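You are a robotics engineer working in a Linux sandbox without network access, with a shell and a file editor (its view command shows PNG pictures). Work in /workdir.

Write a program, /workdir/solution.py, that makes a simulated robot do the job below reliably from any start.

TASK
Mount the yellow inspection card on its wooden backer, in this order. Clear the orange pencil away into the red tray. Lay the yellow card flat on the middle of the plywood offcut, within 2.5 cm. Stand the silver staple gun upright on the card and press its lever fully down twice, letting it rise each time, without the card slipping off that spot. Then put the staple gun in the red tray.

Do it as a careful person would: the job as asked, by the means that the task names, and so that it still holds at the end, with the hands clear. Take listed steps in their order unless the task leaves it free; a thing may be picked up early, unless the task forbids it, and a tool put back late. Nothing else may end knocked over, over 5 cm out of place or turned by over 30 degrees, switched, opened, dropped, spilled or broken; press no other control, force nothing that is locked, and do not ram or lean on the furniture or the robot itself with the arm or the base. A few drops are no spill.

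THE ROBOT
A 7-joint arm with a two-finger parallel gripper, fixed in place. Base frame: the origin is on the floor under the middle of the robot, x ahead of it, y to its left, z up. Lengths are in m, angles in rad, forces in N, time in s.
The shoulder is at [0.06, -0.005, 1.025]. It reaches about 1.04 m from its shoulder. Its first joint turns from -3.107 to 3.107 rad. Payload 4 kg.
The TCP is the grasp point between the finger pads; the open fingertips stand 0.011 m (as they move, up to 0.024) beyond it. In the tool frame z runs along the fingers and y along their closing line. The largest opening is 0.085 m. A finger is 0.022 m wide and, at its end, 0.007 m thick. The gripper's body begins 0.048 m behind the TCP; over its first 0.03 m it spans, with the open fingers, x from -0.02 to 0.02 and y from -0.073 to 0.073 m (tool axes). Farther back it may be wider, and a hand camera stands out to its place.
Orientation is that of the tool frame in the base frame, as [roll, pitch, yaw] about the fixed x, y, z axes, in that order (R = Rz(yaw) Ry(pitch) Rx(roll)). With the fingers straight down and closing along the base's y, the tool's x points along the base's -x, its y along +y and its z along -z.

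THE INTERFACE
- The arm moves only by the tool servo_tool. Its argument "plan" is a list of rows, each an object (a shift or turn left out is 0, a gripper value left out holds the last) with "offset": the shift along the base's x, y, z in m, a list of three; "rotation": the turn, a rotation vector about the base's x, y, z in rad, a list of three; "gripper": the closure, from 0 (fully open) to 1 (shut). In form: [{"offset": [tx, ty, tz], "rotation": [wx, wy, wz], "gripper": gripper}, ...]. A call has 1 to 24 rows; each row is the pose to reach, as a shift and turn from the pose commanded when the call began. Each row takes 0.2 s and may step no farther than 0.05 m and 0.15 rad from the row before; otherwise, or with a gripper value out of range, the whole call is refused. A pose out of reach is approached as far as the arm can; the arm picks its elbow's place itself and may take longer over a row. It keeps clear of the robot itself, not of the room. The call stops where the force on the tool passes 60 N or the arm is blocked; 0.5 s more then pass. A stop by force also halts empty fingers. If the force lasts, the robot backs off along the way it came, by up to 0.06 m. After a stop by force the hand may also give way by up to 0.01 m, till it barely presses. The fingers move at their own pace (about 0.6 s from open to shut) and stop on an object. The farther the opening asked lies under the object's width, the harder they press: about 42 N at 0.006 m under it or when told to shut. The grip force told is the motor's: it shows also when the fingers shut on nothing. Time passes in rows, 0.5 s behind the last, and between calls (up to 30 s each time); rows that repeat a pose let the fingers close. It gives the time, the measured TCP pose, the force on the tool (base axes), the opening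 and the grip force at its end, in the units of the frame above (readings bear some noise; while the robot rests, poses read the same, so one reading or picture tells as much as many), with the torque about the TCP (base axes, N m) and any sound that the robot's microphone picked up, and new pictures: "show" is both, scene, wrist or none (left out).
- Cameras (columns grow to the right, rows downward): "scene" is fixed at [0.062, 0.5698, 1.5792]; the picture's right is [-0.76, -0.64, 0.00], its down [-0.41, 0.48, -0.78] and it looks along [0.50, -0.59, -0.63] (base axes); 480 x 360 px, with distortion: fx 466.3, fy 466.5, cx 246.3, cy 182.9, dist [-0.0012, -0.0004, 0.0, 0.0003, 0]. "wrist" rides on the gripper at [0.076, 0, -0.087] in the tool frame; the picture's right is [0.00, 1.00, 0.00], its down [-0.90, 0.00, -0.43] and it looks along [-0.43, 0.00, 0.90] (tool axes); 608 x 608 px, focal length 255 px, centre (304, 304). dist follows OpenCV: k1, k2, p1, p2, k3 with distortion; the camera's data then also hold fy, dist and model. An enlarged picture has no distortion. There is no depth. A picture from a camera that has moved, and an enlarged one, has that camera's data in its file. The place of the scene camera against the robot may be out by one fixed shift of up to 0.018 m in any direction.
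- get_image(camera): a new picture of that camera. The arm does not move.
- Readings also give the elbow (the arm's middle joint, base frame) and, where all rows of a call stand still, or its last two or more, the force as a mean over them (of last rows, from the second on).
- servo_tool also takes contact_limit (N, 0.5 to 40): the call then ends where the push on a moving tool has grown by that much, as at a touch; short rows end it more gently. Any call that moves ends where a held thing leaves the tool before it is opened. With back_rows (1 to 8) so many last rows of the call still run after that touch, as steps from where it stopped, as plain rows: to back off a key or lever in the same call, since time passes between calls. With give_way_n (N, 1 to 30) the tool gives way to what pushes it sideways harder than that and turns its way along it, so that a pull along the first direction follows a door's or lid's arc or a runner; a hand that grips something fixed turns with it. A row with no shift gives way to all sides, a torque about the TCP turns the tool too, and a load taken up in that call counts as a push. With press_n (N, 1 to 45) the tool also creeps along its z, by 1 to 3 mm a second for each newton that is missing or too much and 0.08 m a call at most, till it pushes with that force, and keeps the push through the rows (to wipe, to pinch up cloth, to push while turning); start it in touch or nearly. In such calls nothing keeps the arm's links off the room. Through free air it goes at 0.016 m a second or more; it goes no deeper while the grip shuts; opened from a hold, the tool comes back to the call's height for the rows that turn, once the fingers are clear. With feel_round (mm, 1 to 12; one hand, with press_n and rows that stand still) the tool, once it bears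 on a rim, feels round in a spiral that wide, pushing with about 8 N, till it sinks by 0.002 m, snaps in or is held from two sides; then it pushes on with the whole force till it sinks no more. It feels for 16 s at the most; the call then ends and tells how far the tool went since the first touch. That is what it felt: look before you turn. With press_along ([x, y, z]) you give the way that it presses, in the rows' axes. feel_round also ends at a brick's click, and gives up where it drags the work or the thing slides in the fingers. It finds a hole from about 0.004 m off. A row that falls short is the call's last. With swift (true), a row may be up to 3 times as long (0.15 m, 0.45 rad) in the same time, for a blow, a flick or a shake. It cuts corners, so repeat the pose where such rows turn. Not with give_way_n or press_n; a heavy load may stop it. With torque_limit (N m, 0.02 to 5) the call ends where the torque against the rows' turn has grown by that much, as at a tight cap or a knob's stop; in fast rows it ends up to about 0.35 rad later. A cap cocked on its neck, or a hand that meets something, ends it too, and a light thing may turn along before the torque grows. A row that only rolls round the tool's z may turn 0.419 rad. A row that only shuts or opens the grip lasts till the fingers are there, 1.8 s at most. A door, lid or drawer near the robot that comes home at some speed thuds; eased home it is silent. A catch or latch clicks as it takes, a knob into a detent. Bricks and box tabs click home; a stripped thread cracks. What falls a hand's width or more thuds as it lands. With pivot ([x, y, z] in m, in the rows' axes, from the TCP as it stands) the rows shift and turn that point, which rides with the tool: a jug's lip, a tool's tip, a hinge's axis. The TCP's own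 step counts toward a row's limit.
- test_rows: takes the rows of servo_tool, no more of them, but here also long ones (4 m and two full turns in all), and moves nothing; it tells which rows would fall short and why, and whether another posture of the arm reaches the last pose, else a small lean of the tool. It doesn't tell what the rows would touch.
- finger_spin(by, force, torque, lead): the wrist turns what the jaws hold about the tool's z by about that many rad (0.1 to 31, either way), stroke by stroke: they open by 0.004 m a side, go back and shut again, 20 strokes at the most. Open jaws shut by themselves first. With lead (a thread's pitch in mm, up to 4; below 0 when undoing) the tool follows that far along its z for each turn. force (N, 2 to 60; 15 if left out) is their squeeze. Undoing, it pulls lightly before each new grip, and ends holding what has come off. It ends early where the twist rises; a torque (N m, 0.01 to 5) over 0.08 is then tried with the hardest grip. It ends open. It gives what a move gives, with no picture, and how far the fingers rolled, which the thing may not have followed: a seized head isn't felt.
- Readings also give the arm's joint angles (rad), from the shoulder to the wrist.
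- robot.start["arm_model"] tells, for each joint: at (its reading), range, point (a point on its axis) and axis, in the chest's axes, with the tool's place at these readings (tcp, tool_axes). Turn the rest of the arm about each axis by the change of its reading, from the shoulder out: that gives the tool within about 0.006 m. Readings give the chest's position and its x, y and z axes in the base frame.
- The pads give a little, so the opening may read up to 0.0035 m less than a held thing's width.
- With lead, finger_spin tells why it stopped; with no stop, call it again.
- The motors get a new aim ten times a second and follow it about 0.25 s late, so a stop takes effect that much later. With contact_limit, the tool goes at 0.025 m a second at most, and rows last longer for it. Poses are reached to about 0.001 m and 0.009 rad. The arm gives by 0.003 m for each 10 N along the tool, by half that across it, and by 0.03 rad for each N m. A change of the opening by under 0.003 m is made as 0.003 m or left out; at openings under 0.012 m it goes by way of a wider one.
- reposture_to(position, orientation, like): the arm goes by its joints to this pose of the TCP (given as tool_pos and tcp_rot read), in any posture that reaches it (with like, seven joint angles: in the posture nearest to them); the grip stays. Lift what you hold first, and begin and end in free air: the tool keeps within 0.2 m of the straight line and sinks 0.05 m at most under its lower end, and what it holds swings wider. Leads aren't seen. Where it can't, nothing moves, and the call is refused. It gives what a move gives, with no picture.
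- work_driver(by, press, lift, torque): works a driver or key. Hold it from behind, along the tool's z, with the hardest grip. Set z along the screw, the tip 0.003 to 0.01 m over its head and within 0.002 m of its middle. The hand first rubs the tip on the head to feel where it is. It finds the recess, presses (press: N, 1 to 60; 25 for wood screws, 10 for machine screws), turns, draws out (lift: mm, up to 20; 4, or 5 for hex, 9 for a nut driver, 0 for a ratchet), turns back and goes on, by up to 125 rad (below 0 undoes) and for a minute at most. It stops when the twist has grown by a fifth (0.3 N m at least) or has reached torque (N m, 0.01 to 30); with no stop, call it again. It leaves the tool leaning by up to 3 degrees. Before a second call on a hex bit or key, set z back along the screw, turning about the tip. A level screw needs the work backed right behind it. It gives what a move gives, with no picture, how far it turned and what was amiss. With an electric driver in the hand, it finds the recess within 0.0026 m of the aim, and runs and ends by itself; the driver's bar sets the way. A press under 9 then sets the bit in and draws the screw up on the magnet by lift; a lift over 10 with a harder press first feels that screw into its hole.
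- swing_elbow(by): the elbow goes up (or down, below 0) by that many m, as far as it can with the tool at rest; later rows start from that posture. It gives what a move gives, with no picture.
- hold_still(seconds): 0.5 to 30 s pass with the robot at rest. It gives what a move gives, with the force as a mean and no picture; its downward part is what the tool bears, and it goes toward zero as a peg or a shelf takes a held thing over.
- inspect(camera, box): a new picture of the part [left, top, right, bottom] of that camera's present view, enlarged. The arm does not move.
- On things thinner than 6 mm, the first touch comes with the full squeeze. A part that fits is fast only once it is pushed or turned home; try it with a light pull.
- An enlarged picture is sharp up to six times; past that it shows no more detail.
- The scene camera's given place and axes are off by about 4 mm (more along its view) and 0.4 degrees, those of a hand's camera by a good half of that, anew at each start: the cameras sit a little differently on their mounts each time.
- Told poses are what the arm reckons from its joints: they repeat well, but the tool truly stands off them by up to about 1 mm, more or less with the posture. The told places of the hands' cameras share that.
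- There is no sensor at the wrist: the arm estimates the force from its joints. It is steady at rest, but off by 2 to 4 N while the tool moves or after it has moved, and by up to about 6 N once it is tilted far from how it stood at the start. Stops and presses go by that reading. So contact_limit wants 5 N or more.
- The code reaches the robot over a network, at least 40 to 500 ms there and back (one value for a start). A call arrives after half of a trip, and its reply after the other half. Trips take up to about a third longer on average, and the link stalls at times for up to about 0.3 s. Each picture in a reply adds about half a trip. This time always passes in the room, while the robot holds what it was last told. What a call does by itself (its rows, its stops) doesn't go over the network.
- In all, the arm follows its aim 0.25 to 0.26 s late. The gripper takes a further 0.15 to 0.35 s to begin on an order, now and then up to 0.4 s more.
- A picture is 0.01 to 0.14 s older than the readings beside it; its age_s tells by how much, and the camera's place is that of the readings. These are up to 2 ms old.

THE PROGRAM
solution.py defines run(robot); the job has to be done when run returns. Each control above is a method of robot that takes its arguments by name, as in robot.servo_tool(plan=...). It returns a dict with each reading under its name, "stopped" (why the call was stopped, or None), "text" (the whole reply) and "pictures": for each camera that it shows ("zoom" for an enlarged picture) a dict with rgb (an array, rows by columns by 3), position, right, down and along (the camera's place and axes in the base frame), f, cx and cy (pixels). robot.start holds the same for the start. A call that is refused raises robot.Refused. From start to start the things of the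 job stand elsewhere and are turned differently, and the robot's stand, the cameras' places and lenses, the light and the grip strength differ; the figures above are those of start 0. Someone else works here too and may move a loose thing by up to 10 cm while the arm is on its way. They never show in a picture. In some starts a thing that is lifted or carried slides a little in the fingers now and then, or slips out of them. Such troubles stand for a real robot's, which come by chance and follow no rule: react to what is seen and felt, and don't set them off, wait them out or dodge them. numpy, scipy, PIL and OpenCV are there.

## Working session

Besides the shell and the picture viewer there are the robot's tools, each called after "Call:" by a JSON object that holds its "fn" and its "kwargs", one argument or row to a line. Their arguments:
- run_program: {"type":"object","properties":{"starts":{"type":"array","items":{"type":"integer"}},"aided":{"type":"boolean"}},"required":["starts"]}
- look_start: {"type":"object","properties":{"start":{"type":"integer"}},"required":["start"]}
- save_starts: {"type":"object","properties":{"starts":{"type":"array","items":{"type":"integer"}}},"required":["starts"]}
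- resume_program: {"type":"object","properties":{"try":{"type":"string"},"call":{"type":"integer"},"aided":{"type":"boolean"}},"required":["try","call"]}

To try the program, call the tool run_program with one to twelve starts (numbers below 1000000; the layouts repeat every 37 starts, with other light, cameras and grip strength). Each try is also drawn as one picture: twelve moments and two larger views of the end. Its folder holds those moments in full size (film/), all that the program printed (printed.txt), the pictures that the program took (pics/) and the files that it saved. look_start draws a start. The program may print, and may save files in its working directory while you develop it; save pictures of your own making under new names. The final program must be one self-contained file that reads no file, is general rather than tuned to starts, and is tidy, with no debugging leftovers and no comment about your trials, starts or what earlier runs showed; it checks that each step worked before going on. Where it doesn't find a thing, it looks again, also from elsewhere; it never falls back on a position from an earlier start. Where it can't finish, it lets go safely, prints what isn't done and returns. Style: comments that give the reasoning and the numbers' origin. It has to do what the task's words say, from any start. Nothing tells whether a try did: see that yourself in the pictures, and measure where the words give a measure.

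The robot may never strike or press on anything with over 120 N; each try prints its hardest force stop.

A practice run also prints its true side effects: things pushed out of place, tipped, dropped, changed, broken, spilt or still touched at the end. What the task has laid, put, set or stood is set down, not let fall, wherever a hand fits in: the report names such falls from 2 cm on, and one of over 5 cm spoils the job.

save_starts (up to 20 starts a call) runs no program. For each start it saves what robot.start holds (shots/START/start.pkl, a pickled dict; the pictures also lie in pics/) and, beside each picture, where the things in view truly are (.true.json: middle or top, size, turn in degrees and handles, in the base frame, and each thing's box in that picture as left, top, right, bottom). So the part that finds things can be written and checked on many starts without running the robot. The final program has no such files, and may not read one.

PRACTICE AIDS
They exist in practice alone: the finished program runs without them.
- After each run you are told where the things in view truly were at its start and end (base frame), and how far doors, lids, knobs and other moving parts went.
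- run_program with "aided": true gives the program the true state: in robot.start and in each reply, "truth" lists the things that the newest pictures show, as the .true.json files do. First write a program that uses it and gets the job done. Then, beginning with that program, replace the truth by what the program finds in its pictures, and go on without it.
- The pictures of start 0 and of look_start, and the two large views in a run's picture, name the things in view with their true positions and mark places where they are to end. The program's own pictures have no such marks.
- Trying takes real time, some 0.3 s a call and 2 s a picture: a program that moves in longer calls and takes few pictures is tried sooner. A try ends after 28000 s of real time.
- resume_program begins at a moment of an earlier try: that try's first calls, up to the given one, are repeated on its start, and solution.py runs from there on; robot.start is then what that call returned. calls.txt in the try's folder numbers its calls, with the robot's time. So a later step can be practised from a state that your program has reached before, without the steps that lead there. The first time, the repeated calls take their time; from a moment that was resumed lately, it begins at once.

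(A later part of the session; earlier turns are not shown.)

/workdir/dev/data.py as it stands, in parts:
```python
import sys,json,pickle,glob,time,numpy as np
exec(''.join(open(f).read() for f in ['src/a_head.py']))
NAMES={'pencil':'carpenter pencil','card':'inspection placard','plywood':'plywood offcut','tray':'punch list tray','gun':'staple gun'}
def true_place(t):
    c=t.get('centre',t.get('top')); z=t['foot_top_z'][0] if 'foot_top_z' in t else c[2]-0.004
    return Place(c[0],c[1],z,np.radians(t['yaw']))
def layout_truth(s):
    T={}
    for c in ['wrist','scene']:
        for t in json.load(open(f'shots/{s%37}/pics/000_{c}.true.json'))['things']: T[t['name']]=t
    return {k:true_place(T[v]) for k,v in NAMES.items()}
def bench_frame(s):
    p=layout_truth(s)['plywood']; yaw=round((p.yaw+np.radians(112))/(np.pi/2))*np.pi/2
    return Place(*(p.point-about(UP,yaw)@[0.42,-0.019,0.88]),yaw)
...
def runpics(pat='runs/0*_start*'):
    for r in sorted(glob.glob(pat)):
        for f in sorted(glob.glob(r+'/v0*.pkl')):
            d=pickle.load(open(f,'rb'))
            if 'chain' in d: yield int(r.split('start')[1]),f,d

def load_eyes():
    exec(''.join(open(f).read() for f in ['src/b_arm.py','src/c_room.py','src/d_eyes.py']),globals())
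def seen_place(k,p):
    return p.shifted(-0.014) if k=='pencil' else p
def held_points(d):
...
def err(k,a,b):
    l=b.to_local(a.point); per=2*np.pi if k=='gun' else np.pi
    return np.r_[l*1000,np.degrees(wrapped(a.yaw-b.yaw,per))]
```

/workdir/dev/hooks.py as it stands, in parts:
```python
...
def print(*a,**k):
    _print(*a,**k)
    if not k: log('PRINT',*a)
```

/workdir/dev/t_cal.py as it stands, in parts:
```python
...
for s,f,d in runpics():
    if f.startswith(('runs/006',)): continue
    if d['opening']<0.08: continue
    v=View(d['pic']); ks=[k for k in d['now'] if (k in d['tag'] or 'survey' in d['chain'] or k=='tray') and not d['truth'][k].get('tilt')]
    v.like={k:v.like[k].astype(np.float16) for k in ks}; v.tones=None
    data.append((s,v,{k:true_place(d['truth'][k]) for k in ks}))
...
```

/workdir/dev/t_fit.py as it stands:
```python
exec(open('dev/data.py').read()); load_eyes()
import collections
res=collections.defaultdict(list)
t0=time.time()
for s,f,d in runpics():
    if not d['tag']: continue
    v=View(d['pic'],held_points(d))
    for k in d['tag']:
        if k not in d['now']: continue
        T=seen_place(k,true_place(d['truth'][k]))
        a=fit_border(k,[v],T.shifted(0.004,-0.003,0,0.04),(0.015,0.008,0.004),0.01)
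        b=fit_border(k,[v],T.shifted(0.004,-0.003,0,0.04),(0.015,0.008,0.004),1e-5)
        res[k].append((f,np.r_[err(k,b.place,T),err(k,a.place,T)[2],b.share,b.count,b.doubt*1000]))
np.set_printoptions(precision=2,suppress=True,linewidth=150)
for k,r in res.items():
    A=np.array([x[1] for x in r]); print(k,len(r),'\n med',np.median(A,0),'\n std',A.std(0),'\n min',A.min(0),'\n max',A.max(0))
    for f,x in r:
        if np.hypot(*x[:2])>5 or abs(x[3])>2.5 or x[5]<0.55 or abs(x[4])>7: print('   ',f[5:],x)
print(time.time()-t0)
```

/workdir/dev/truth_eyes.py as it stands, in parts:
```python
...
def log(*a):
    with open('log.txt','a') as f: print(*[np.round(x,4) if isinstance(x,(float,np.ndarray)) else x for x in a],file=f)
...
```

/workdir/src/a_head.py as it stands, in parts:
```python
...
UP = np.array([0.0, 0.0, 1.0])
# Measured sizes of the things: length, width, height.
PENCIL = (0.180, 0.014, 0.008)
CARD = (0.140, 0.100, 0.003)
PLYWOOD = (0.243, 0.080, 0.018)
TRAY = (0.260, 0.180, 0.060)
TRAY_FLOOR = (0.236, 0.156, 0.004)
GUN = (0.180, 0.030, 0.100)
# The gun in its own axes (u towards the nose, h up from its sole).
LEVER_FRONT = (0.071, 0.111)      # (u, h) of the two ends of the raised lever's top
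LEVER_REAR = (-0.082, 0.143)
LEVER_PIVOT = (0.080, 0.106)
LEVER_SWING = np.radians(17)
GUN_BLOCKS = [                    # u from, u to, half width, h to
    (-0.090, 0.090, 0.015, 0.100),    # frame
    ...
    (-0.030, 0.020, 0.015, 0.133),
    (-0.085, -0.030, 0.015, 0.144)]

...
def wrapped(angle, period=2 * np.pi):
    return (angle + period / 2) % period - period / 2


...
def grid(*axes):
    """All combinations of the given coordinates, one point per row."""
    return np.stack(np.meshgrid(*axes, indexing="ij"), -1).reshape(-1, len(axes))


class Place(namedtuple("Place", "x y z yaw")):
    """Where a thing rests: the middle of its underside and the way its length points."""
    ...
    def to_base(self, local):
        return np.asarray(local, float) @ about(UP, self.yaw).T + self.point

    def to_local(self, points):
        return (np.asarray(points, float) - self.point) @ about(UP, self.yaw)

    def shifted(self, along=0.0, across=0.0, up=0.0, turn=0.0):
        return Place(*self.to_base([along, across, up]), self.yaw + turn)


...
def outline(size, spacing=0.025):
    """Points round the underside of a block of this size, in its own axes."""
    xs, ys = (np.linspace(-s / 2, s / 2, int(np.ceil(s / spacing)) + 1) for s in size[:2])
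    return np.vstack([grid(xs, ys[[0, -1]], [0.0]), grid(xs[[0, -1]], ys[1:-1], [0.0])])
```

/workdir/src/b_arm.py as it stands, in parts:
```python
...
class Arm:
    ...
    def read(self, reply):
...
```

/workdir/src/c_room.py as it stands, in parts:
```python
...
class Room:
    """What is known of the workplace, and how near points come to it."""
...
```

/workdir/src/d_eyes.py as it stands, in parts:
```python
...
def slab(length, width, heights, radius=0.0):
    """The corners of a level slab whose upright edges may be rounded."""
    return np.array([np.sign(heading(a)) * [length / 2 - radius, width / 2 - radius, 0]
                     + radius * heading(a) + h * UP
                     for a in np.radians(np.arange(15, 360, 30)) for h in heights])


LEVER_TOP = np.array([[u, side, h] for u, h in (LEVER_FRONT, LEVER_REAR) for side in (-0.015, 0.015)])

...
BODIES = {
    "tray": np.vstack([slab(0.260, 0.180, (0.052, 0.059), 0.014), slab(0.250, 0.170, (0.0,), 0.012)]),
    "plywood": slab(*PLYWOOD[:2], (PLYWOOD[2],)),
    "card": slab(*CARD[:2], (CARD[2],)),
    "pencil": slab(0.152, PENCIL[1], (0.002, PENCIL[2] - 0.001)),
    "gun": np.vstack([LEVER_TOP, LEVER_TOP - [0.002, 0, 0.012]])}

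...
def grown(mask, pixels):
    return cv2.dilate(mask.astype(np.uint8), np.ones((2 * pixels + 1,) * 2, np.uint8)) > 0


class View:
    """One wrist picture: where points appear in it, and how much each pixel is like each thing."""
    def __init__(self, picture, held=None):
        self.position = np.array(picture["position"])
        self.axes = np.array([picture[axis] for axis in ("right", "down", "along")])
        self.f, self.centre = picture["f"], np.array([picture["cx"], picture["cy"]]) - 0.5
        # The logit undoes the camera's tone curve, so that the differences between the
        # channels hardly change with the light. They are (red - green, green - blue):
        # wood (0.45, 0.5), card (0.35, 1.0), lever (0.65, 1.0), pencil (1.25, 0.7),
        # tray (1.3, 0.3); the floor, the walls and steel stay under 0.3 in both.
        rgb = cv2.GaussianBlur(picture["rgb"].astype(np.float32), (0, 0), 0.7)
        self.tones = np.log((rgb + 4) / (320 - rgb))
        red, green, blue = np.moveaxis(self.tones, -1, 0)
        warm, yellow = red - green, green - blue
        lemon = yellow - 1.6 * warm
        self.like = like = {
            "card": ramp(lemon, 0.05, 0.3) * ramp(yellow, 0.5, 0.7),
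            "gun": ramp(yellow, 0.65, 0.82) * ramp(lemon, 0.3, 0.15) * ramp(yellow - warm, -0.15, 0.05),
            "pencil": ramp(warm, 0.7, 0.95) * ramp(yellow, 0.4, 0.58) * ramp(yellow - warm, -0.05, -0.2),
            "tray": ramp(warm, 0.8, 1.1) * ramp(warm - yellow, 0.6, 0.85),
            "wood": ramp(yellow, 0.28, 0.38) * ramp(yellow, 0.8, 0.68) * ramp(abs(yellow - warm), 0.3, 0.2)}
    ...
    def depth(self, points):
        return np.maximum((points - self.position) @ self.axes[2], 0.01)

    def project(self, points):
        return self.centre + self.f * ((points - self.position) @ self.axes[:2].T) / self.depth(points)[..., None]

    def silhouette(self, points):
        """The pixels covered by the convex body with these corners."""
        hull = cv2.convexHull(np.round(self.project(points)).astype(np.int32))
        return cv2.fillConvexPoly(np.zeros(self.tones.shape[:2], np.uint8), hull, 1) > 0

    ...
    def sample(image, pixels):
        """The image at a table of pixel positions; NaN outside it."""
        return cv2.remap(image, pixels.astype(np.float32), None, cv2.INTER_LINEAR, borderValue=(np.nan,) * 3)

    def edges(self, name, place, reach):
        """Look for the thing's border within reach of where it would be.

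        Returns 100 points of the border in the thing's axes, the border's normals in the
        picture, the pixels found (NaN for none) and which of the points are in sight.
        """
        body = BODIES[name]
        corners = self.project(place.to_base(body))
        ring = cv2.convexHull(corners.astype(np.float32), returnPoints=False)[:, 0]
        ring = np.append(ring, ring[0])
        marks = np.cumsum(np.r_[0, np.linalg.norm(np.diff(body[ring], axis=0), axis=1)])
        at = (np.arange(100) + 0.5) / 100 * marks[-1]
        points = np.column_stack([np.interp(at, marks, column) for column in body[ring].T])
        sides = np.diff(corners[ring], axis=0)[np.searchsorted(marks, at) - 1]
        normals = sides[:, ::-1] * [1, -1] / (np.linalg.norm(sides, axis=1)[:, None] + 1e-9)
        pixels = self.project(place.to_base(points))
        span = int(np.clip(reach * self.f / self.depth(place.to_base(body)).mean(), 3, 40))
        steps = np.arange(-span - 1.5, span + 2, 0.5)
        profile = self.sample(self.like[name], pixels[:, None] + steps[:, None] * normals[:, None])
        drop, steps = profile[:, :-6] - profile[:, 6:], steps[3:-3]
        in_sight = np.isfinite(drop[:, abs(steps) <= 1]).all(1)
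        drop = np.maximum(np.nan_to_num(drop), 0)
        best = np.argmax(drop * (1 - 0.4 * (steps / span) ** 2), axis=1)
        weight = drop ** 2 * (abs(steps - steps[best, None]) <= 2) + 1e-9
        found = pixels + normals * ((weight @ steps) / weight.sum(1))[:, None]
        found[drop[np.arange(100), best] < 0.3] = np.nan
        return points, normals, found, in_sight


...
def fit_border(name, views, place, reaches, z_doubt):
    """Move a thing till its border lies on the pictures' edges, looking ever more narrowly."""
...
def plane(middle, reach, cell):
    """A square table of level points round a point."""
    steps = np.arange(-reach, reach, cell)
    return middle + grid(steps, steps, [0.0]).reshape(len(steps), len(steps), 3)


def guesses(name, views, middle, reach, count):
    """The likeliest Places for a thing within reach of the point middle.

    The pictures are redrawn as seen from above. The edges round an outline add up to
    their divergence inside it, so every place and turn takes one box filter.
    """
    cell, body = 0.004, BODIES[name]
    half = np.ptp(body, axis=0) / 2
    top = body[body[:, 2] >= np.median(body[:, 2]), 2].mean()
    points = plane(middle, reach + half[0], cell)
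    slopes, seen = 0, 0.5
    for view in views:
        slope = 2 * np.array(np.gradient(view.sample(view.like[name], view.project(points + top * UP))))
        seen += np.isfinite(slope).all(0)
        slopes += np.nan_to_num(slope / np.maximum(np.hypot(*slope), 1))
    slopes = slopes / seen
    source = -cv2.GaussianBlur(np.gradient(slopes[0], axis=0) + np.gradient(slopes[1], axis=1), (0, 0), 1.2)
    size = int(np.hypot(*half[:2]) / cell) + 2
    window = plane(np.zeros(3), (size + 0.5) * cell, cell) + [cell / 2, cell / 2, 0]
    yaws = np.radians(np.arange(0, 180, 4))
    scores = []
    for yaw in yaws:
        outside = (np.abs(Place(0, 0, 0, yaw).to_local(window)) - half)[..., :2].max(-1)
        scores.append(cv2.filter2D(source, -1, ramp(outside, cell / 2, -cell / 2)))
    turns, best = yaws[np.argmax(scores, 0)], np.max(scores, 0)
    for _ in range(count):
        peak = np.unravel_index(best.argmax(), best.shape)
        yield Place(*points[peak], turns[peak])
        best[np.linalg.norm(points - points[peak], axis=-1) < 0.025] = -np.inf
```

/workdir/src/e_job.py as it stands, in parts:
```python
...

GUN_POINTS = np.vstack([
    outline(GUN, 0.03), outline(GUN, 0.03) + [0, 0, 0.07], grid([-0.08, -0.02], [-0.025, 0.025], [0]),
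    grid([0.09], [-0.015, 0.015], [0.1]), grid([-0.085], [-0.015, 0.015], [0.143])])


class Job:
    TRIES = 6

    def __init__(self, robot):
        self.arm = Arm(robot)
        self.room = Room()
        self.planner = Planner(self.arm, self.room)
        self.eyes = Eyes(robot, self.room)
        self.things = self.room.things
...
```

```bash
cd /workdir && python3 - <<'EOF'
import re
s=open('src/d_eyes.py').read()
old=s[s.index("        profile = self.sample(self.like[name], pixels"):s.index("        found[drop[np.arange(100), best]")]
new='''        across = pixels[:, None] + steps[:, None] * normals[:, None]
        profile, colours = self.sample(self.like[name], across), self.sample(self.rgb, across)
        drop, steps = profile[:, :-6] - profile[:, 6:], steps[3:-3]
        in_sight = np.isfinite(drop[:, abs(steps) <= 1]).all(1)
        drop = np.maximum(np.nan_to_num(drop), 0)
        best = np.argmax(drop * (1 - 0.4 * (steps / span) ** 2), axis=1)
        # The likeness tells which edge it is; the plain colours tell exactly where.
        change = np.nan_to_num(((colours[:, 1:-5] - colours[:, 5:-1]) ** 2).sum(-1))
        weight = change * (abs(steps - steps[best, None]) <= 2.5) + 1e-9
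        found = pixels + normals * ((weight @ steps) / weight.sum(1))[:, None]
'''
s=s.replace(old,new)
s=s.replace("        rgb = cv2.GaussianBlur(picture[\"rgb\"].astype(np.float32), (0, 0), 0.7)\n        self.tones = np.log((rgb + 4) / (320 - rgb))\n        red, green, blue = np.moveaxis(self.tones, -1, 0)",
"        self.rgb = rgb = cv2.GaussianBlur(picture[\"rgb\"].astype(np.float32), (0, 0), 0.7)\n        red, green, blue = np.moveaxis(np.log((rgb + 4) / (320 - rgb)), -1, 0)")
s=s.replace("self.tones.shape[:2]","self.rgb.shape[:2]")
open('src/d_eyes.py','w').write(s)
EOF
sed -i 's/; v.tones=None//' dev/t_cal.py; time python3 dev/t_cal.py
```

```text
0 31286 0.5276539261074327
1 31288 0.5101883006951272
2 31176 0.49504515016937084
3 31064 0.47876346151675486
4 30955 0.46752568758913154
5 30931 0.4562277136963297
{'tl': np.float64(268.6), 'tw': np.float64(189.2), 'th': np.float64(59.7), 'th2': np.float64(58.6), 'tr': np.float64(17.6), 'bl': np.float64(251.0), 'bw': np.float64(164.8), 'fu': np.float64(70.0), 'fh': np.float64(110.2), 'ru': np.float64(-89.0), 'rh': np.float64(144.0), 'lw': np.float64(15.7), 'lt': np.float64(8.5), 'pu0': np.float64(-89.1), 'pu1': np.float64(64.7), 'pw': np.float64(13.7), 'cl': np.float64(139.9), 'cw': np.float64(100.0), 'wl': np.float64(241.3), 'ww': np.float64(79.9)}
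1 [ 0.63 -1.11 -2.03] [-0.24 -0.02 -0.12]
5 [ 0.61 -2.58 -1.68] [0.25 0.02 0.34]
9 [ 0.73 -2.83 -1.95] [-0.   -0.06  0.12]
13 [-1.15  0.12 -0.48] [-0.2  -0.04  0.09]
21 [-0.55  0.48  1.09] [ 0.01  0.26 -0.  ]
28 [-1.63  2.15  0.56] [-0.28 -0.04 -0.1 ]
36 [1.7  2.25 1.42] [-0.07 -0.16 -0.12]
pencil [(1, 0.11, 0.4), (5, -0.07, 0.24), (9, 0.01, 0.42), (13, 0.1, 0.28), (21, 0.2, 0.46), (28, 0.03, 0.34), (36, -0.06, 0.39)]
card [(1, -0.11, 0.38), (5, -0.21, 0.45), (9, 0.12, 0.34), (13, 0.09, 0.29), (21, 0.06, 0.47), (28, 0.04, 0.5), (36, -0.0, 0.38)]
plywood [(1, 0.09, 0.61), (5, -0.14, 0.42), (9, 0.01, 0.35), (13, 0.05, 0.37), (21, -0.05, 0.38), (28, 0.02, 0.46), (36, -0.06, 0.34)]
tray [(1, -0.02, 0.79), (5, -0.08, 0.55), (9, -0.16, 0.32), (13, -0.01, 0.49), (21, 0.15, 0.47), (28, 0.28, 0.7), (36, -0.09, 0.54)]
gun [(1, 0.08, 0.49), (5, -0.1, 0.44), (9, -0.11, 0.97), (13, 0.09, 0.87), (21, -0.13, 0.66), (28, -0.07, 0.54), (36, 0.13, 0.74)]
real	0m17.548s
user	0m16.573s
sys	0m2.019s
```

```bash
cd /workdir && python3 - <<'EOF'
s=open('src/a_head.py').read()
s=s.replace("TRAY = (0.260, 0.180, 0.060)","TRAY = (0.269, 0.189, 0.060)")
s=s.replace("PENCIL = (0.180, 0.014, 0.008)","PENCIL = (0.204, 0.014, 0.008)    # its 154 mm orange part, and room for the point at either end")
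s=s.replace("LEVER_FRONT = (0.071, 0.111)","LEVER_FRONT = (0.070, 0.110)").replace("LEVER_REAR = (-0.082, 0.143)","LEVER_REAR = (-0.089, 0.144)")
s=s.replace("LEVER_PIVOT = (0.080, 0.106)\nLEVER_SWING = np.radians(17)\n","").replace("(-0.085, -0.030, 0.015, 0.144)","(-0.090, -0.030, 0.015, 0.144)")
open('src/a_head.py','w').write(s)
s=open('src/d_eyes.py').read()
s=s.replace("slab(0.260, 0.180, (0.052, 0.059), 0.014), slab(0.250, 0.170, (0.0,), 0.012)","slab(*TRAY[:2], (TRAY[2],), 0.018), slab(0.251, 0.165, (0.0,), 0.012)")
s=s.replace("slab(0.152, PENCIL[1]","slab(0.154, PENCIL[1]").replace("(-0.015, 0.015)])","(-0.0157, 0.0157)])").replace("[0.002, 0, 0.012]","[0.002, 0, 0.008]")
open('src/d_eyes.py','w').write(s)
EOF
sed -i 's/p.shifted(-0.014)/p.shifted(-0.0122)/' dev/data.py; python3 dev/t_fit.py
cat > dev/t_prof.py <<'EOF'
exec(open('dev/data.py').read()); load_eyes()
rows=[]
for s,f,d in runpics():
    if f.startswith('runs/006'): continue
    if not ('survey' in d['chain'] or d['tag']==('card',)) or d['opening']<0.08: continue
    if d['tag'] and true_place(d['truth']['card']).z>0.89: continue
    v=View(d['pic']); o=bench_frame(s)
    P=o.to_base(grid(np.arange(-0.16,-0.24,-0.001),np.arange(0.3,1.0,0.002),[0.88])[:,[1,0,2]]).reshape(80,-1,3)
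    im=np.nan_to_num(v.sample(np.where(v.hidden[...,None]>0,np.nan,v.rgb).astype(np.float32),v.project(P))).astype(np.uint8)[:,:,::-1].copy()
    if (im[40].sum(1)>0).mean()<0.2: continue
    im[40,::20]=(0,255,0); im[-1]=255; cv2.putText(im,f[5:].replace('start',''),(2,12),0,0.4,(255,255,255),1); rows.append(im)
while len(rows)%5: rows.append(rows[0]*0)
cv2.imwrite('view/a.png',np.vstack([np.hstack(rows[i:i+5]) for i in range(0,len(rows),5)]))
EOF
python3 dev/t_prof.py
```

```text
pencil 31 
 med [ 0.75 -0.63 -0.   -0.01 -0.62  0.92 96.69  1.22] 
 std [2.06 1.84 0.   0.2  1.4  0.03 3.53 0.14] 
 min [-4.51 -2.85 -0.   -0.58 -4.59  0.8  83.48  1.04] 
 max [ 4.23  3.58  0.    0.34  2.07  0.94 98.89  1.63]
    009_start1/v027.pkl [-4.51 -2.63 -0.   -0.22 -3.56  0.8  83.48  1.4 ]
tray 30 
 med [-0.49  0.14 -0.   -0.03 -0.32  0.83 55.88  0.68] 
 std [ 2.34  1.74  0.    0.24  1.02  0.1  17.72  5.25] 
 min [-3.57 -3.27 -0.   -0.76 -2.88  0.48 29.44  0.52] 
 max [ 5.32  4.85  0.    0.61  1.75  0.93 84.19 30.01]
    009_start1/v005.pkl [ 2.74  4.85 -0.   -0.06 -2.88  0.48 49.55  1.39]
    009_start1/v027.pkl [ 5.32  2.32 -0.    0.61 -2.63  0.57 51.99  0.92]
card 71 
 med [-1.27 -0.68 -0.    0.08 -0.58  0.92 96.06  0.79] 
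 std [ 2.22  1.52  0.    0.47  0.88  0.16 26.57  7.33] 
 min [-4.52 -4.22 -0.   -0.83 -3.22  0.    0.    0.6 ] 
 max [ 4.    2.8   0.    2.29  0.98  0.94 99.05 45.  ]
    006_start13/v015.pkl [-4.52 -4.22 -0.   -0.19 -2.37  0.81 85.28  3.56]
    009_start9/v024.pkl [ 4.   -3.    0.    2.29  0.    0.    0.   45.  ]
    010_start21/v021.pkl [ 4.   -3.    0.    2.29  0.    0.    0.   45.  ]
plywood 20 
 med [ 1.36  0.56 -0.   -0.24 -1.97  0.82 57.18  0.8 ] 
 std [ 2.49  1.41  0.    0.16  0.67  0.04 18.03  0.09] 
 min [-3.32 -2.24 -0.   -0.66 -3.57  0.72 42.32  0.72] 
 max [ 5.03  2.99 -0.   -0.15 -1.42  0.89 93.48  1.03]
    009_start9/v018.pkl [ 5.03 -0.51 -0.   -0.33 -2.95  0.8  65.98  0.77]
gun 63 
 med [-1.13  0.45 -0.    0.04 -0.34  0.86 89.43  0.62] 
 std [2.15 1.51 0.   0.31 1.22 0.04 6.41 0.17] 
 min [-4.09 -3.52 -0.   -0.99 -3.38  0.7  62.01  0.52] 
 max [ 5.49  3.13  0.    0.68  3.11  0.9  94.99  1.43]
    009_start9/v023.pkl [ 5.49 -0.55 -0.   -0.09 -1.21  0.85 89.61  0.52]
6.177456378936768
```

View /workdir/view/a.png

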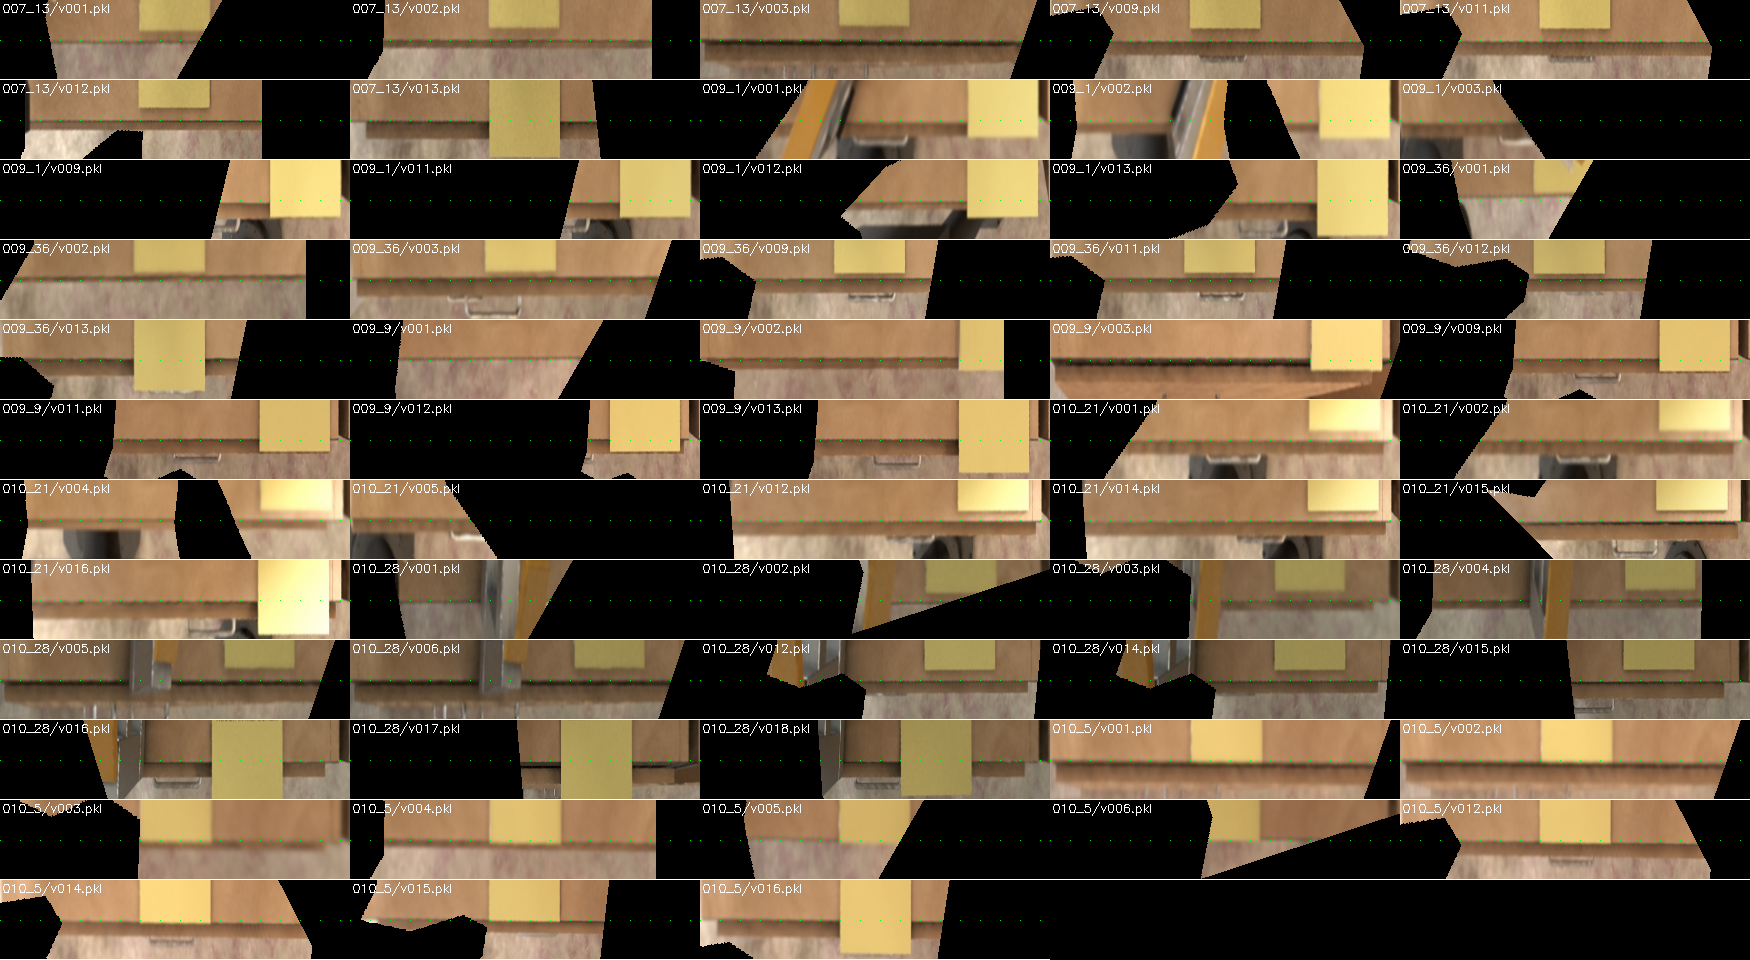

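```bash
cd /workdir && cat >> src/d_eyes.py <<'EOF'


def bench_height(views, middle):
    """The level at which the pictures agree best on where the card is."""
    levels = middle[2] + np.arange(-0.40, 0.10, 0.01)
    agreement = []
    for level in levels:
        points = plane(np.r_[middle[:2], level], 1.1, 0.01)
        cards = np.nan_to_num([view.above("card", points) for view in views])
        agreement.append((cards.sum(0) ** 2 - (cards ** 2).sum(0)).sum() / (cards.sum() + 1))
    return levels[np.argmax(agreement)]


def bench_map(views, points):
    """1 where these points show the bench top or the things on it, 0 where they do not."""
    seen = np.array([sum(view.above(name, points) for name in ("wood", "card", "tray")) for view in views])
    return (np.nansum(np.minimum(seen, 1), 0) + 0.05) / (np.isfinite(seen).sum(0) + 0.1)


def rough_edge(views, card, shoulder):
    """The longest edge of the bench within 0.25 m of the card, and its end by the robot."""
    cell = 0.01
    best = -np.inf, None
    out, along = np.arange(-0.08, 0.30, cell), np.arange(-0.5, 0.5, 0.025)
    table = grid(out, along, [0.0]).reshape(len(out), len(along), 3)
    for yaw in np.radians(np.arange(0, 360, 2)):
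        profile = bench_map(views, card._replace(yaw=yaw).to_base(table)).mean(1)
        step = np.convolve(profile, [-1, -1, -1, 0, 1, 1, 1], "valid")
        if step.max() > best[0]:
            best = step.max(), card._replace(yaw=yaw).shifted(out[3 + step.argmax()])
    edge = best[1]
    along = np.sign(edge.to_local(shoulder)[1]) * np.arange(0.05, 0.9, cell)
    table = grid(np.arange(-0.3, -0.02, cell), along, [0.0]).reshape(-1, len(along), 3)
    profile = bench_map(views, edge.to_base(table)).mean(0)
    return edge, along[np.cumsum(profile - 0.5).argmax()]


def exact_edge(views, edge, reach):
    """The line where the wood first ends, seen from the bench; None if there is none.

    The drawer under the top is of the same wood and stands out farther, but a dark
    line parts the two.
    """
    out, along = np.arange(-reach - 0.005, reach + 0.005, 0.001), np.arange(-0.4, 0.4, 0.002)
    table = edge.to_base(grid(out, along, [0.0])).reshape(len(out), len(along), 3)
    marks = []
    for view in views:
        pixels = view.project(table)
        colour = np.log(view.sample(view.rgb, pixels) + 10).reshape(len(out), -1, 10, 3).mean(2)
        wood = view.sample(view.like["wood"], pixels).reshape(len(out), -1, 10).mean(2)
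        change = np.linalg.norm(colour[4:] - colour[:-4], axis=-1)
        peak = (change > 0.1) & (change >= ndimage.maximum_filter1d(np.nan_to_num(change), 5, axis=0))
        for i, first in enumerate(peak.argmax(0)):
            if first > 2 and (wood[:first - 1, i] > 0.5).all() and np.isfinite(wood[:first + 5, i]).all():
                marks.append((out[first + 2], along[10 * i + 5]))
    if len(marks) < 6:
        return None
    offset, along = np.transpose(marks)
    lines = grid(out, np.arange(-1, 1, 0.02) * reach / 0.5)
    votes = np.exp(-((offset - lines[:, :1] - lines[:, 1:] * along) / 0.002) ** 2).sum(1)
    shift, slope = lines[(votes * (1 - 0.1 * abs(lines[:, 1]) * 0.5 / reach)).argmax()]
    return edge.shifted(shift, turn=-slope) if votes.max() > max(5, 0.3 * len(marks)) else None


class Clutter:
    """Whatever else stands on the bench, as the cubes that no picture shows to be empty.

    A cube is empty once the bench or one of the job's things was seen through it. It
    counts as filled if it hid the bench in two pictures and was never seen to be empty.
    """

    CELL = 0.01

    def __init__(self, room, shoulder):
        self.room = room
        steps = np.arange(-1.0, 1.2, self.CELL)
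        ground = grid(steps, steps, [0.0]) + [*shoulder[:2], room.top]
        ground = ground[self.on_bench(ground) & (np.linalg.norm(ground - shoulder, axis=1) < 1.1)]
        # Under 3 cm, print and shadows would pass for things.
        self.cubes = (ground[:, None] + np.arange(0.03, 0.36, self.CELL)[:, None] * UP).reshape(-1, 3)
        self.votes = np.zeros(len(self.cubes), int)

    def on_bench(self, points):
        room = self.room
        out, across, _ = room.edge.to_local(points).T
        return (out < -0.015) & (out > -0.55) & (across / room.end < 1 - 0.025 / abs(room.end))

    def carve(self, view):
        things = self.room.things
        known = np.nansum([view.like[name] for name in ("wood", "card", "tray", "pencil")], 0) > 0.4
        for name in {"card", "plywood"} & set(things):
            known |= grown(view.silhouette(things[name].to_base(BODIES[name])), 3)
        hidden = view.hidden > 0
        if "gun" in things:
            hidden |= grown(view.silhouette(things["gun"].to_base(GUN_POINTS)), 3)
        strange = cv2.medianBlur((~known & ~hidden).astype(np.uint8), 3)
        pixels = view.project(self.cubes)
        inside = np.flatnonzero(((pixels > 0) & (pixels < len(known) - 1)).all(1))
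        column, row = np.round(pixels[inside]).astype(int).T
        cubes = self.cubes[inside]
        radius = 0.6 * self.CELL * view.f / view.depth(cubes)
        covers = ndimage.distance_transform_edt(strange == 0)[row, column] < radius
        in_sight = ndimage.distance_transform_edt(~hidden)[row, column] > radius
        fall = np.maximum(view.position[2] - cubes[:, 2:], 1e-6)
        behind = cubes + (cubes - view.position) * (cubes[:, 2:] - self.room.top) / fall
        self.votes[inside[covers & self.on_bench(behind) & (fall[:, 0] > 0.01)]] += 1
        keep = np.ones(len(self.cubes), bool)
        keep[inside[in_sight & ~covers]] = False
        self.cubes, self.votes = self.cubes[keep], self.votes[keep]

    def distances(self):
        """A corner, the cell size and a table of distances to the filled cubes."""
        cubes = self.cubes[self.votes >= 2]
        if not len(cubes):
            return None
        corner = np.r_[cubes[:, :2].min(0) - 0.12, self.room.top - 0.02]
        cells = np.round((cubes - corner) / self.CELL).astype(int)
        filled = np.zeros(cells.max(0) + 12, bool)
        filled[tuple(cells.T)] = True
        # Specks of under 60 cubes are labels, seams and shadows. The rest stands on the bench.
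        labels, _ = ndimage.label(filled, np.ones((3, 3, 3)))
        filled &= (np.bincount(labels.ravel()) >= 60)[labels]
        filled[..., :5] = filled[..., 5:6]
        return corner, self.CELL, ndimage.distance_transform_edt(~filled, self.CELL)


class Eyes:
    """Keeps the Room up to date from the wrist camera's pictures."""

    def __init__(self, robot, room, shoulder):
        self.robot, self.room, self.shoulder = robot, room, shoulder
        self.view = None
        self.clutter = None

    def snap(self, held=None):
        """Take a picture; held is the points of a thing in the hand."""
        self.view = View(self.robot.get_image(camera="wrist")["pictures"]["wrist"], held)
        return self.view

    def support(self, name, seen):
        """The height of what a thing rests on, from its place and its apparent size."""
        top, things = self.room.top, self.room.things
        if name in ("tray", "plywood"):
            return top
        if "tray" in things and (abs(things["tray"].to_local(seen.point)[:2]) < np.array(TRAY[:2]) / 2).all():
            level = top + TRAY_FLOOR[2]
        elif seen.z > top + PLYWOOD[2] / 2:
            level = top + PLYWOOD[2] + CARD[2] * (name == "gun")
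        else:
            level = top
        return level if abs(seen.z - level) < 0.008 else seen.z

    def best_fit(self, name, views, starts):
        if name == "gun":
            starts = starts + [start.shifted(0.019, turn=np.pi) for start in starts]
        fits = [fit_border(name, views, start, (0.02, 0.012, 0.006), 0.015) for start in starts]
        return max(fits, key=lambda fit: fit.count * fit.share)

    def settle(self, name, views, fit):
        """Note the thing's place, if the fit is a sure one."""
        place = fit.place._replace(z=self.support(name, fit.place))
        fit = fit_border(name, views, place, (0.008, 0.004), 1e-5)
        if fit.share < 0.55 or fit.doubt > 0.005:
            return False
        place, old = fit.place, self.room.things.get(name)
        if old is not None and name != "gun":    # these look the same either way round
            place = place._replace(yaw=old.yaw + wrapped(place.yaw - old.yaw, np.pi))
        self.room.things[name] = place
        return True

    def search(self, views):
        """Find everything anew in pictures of the whole bench. Returns the names of what was found."""
        room = self.room
        ahead = self.shoulder + [0.5, 0, 0]
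        if room.top is None:
            middle = np.r_[ahead[:2], bench_height(views, self.shoulder)]
            card = self.best_fit("card", views, list(guesses("card", views, middle, 0.75, 3)))
            if card.share < 0.5:
                return set()
            room.top = card.place.z
        found = set()
        for name in BODIES:
            middle = np.r_[ahead[:2], room.top + 0.009 * (name not in ("tray", "plywood"))]
            if self.settle(name, views, self.best_fit(name, views, list(guesses(name, views, middle, 0.75, 4)))):
                found.add(name)
        if room.edge is None and "card" in found:
            edge, room.end = rough_edge(views, room.things["card"]._replace(z=room.top), self.shoulder)
            room.edge = exact_edge(views, edge, 0.03)
        if room.edge is not None:
            self.clutter = Clutter(room, self.shoulder)
            for view in views:
                self.clutter.carve(view)
            room.clutter = self.clutter.distances()
        return found
EOF
python3 - <<'EOF'
s=open('/workdir/src/d_eyes.py').read()
s=s.replace('''    def edges(self, name, place, reach):''','''    def above(self, name, points):
        """The likeness to a thing at a table of points."""
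        return self.sample(self.like[name], self.project(points))

    def edges(self, name, place, reach):''')
s=s.replace("view.sample(view.like[name], view.project(points + top * UP))","view.above(name, points + top * UP)")
open('/workdir/src/d_eyes.py','w').write(s)
s=open('/workdir/src/e_job.py').read()
i=s.index("GUN_POINTS = np.vstack"); j=s.index("class Job:")
blk=s[i:j]; s=s[:i]+s[j:]
open('/workdir/src/e_job.py','w').write(s)
a=open('/workdir/src/a_head.py').read().rstrip('\n')+"\n\n\n"+blk.replace("-0.085], [-0.015, 0.015], [0.143]","-0.09], [-0.015, 0.015], [0.144]")
open('/workdir/src/a_head.py','w').write(a)
EOF
cat >> dev/data.py <<'EOF'
SH=np.array([0.06,-0.005,1.025])
def surveys(pat='runs/0*_start*'):
    for r in sorted(glob.glob(pat)):
        ds=[pickle.load(open(f,'rb')) for f in sorted(glob.glob(r+'/v00[1-7].pkl'))]
        ds=[d for d in ds if 'survey' in d.get('chain',())]
        if ds: yield int(r.split('start')[1]),r,ds
def show_hull(room,s):
    corner,cell,field=room.clutter; o=bench_frame(s)
    xs,ys,zs=np.arange(0.25,1.15,0.0025),np.arange(0.45,-0.25,-0.0025),np.arange(0.89,1.25,0.01)
    P=o.to_base(grid(ys,xs,zs)[:,[1,0,2]]); d=ndimage.map_coordinates(field,((P-corner)/cell).T,order=0,cval=1).reshape(len(ys),len(xs),-1)
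    h=((d<0.001)*(zs-0.88)).max(-1); im=cv2.applyColorMap((h/0.36*255).astype(np.uint8),cv2.COLORMAP_TURBO); im[h==0]=230
    px=lambda p:np.int32(np.c_[(p[:,0]-0.25)/0.0025,(0.45-p[:,1])/0.0025])
    for k,pl in room.things.items():
        sz=dict(pencil=PENCIL,card=CARD,plywood=PLYWOOD,tray=TRAY,gun=GUN)[k]
        cv2.polylines(im,[cv2.convexHull(px(o.to_local(pl.to_base(outline(sz)))))],True,(0,0,0),1)
    for x,y,a in ((0.748,0.07,80),(0.852,-0.012,110)):
        cv2.polylines(im,[px(Place(x,y,0,np.radians(a)).to_base([[-.062,-.035,0],[.09,-.035,0],[.09,0,0],[.17,0,0],[.09,0,0],[.09,.035,0],[-.062,.035,0]]))],True,(255,0,255),1)
    cv2.putText(im,str(s),(3,15),0,0.5,(0,0,0),1); im[-1]=0; im[:,-1]=0
    return im
def montage(ims,cols,out='view/a.png'):
    ims=list(ims)
    while len(ims)%cols: ims.append(ims[0]*0)
    cv2.imwrite(out,np.vstack([np.hstack(ims[i:i+cols]) for i in range(0,len(ims),cols)]))
EOF
cat > dev/t_search.py <<'EOF'
exec(open('dev/data.py').read()); load_eyes()
np.set_printoptions(precision=1,suppress=True,linewidth=170)
ims=[]
for s,r,ds in surveys(sys.argv[1]):
    views=[View(d['pic']) for d in ds]; room=Room(); e=Eyes(None,room,SH); t=time.time()
    fits={}; st=e.settle
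    def settle(n,v,f): fits[n]=f; return st(n,v,f)
    e.settle=settle
    found=e.search(views); T=layout_truth(s); o=bench_frame(s)
    print(r,'top',room.top and round((room.top-0.88)*1000,1),'missing',set(NAMES)-found,f'{time.time()-t:.1f}s', end=' ')
    if room.edge is not None: print('edge',(o.to_local(room.edge.point)[1]+0.2).round(4),np.degrees(wrapped(room.edge.yaw-o.yaw+np.pi/2)).round(2),'end',o.to_local(room.edge.to_base([0,room.end,0]))[0].round(3),end='')
    print('\n  ',*[f'{k} {err(k,f.place,seen_place(k,T[k]))} {f.share:.2f}' for k,f in fits.items()])
    if room.clutter: ims.append(show_hull(room,s))
montage(ims,4)
EOF
python3 dev/t_search.py 'runs/0[01][790]*'
```

```text
runs/007_start13 top 0.6 missing set() 4.7s edge -0.0002 -0.14 end 0.306
   tray [-1.  -1.5 -0.8 -0.2] 0.79 plywood [-0.1 -1.2 -0.9 -0.4] 0.91 card [-3.  -0.2  0.6 -0.1] 0.90 pencil [ 0.5 -1.3  1.   0.1] 0.90 gun [ 0.6 -2.   1.4 -0.2] 0.93
runs/009_start1 top 2.1 missing set() 4.2s edge -0.0007 0.35 end 0.305
   tray [ 2.7  3.9 -2.8 -0.1] 0.76 plywood [ 4.1  0.2 -1.  -0.2] 0.85 card [-4.2 -1.8  2.  -0. ] 0.93 pencil [ 4.4 -1.   1.1  0.3] 0.89 gun [-2.9  0.3  0.6  0.1] 0.90
runs/009_start36 top -0.0 missing {'plywood'} 4.3s edge 0.004 0.21 end 0.309
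   tray [ 1.1 -4.5  1.  -0.3] 0.74 plywood [-20.5  95.3  -7.6  -2.5] 0.35 card [2.1 2.9 0.  0.2] 0.82 pencil [-3.   2.2  0.5  0.3] 0.92 gun [-3.7  1.6 -2.   0.6] 0.85
runs/009_start9 top None missing {'tray', 'card', 'gun', 'plywood', 'pencil'} 0.9s 
  
runs/010_start21 top 2.1 missing {'tray'} 5.6s edge 0.0001 -0.07 end -0.005
   tray [2.7 0.  0.1 0. ] 0.56 plywood [-2.1  2.2 -1.6 -0.3] 0.89 card [ 3.  -0.1  0.8 -0.2] 0.94 pencil [-0.9  2.9  0.6  0.2] 0.88 gun [0.4 2.2 1.3 0. ] 0.89
runs/010_start28 top 0.3 missing set() 5.4s edge -0.0004 -0.06 end 0.308
   tray [ 0.1 -0.  -1.1  0.1] 0.86 plywood [ 0.7 -0.7  0.2 -0.3] 0.89 card [-2.  -0.5  0.4  0.1] 0.84 pencil [ 0.6 -0.8 -0.2  0.1] 0.85 gun [ 0.7 -1.   0.8 -0.2] 0.85
runs/010_start5 top -3.5 missing set() 5.2s edge -0.0019 -0.28 end 0.3
   tray [ 0.1 -0.6 -2.3  0.3] 0.84 plywood [-0.4 -0.3 -4.  -0.6] 0.86 card [-0.7 -1.9 -3.4 -0.2] 0.85 pencil [-0.2 -0.  -1.5  0.1] 0.86 gun [-0.6  0.9 -0.9  0.3] 0.76
```

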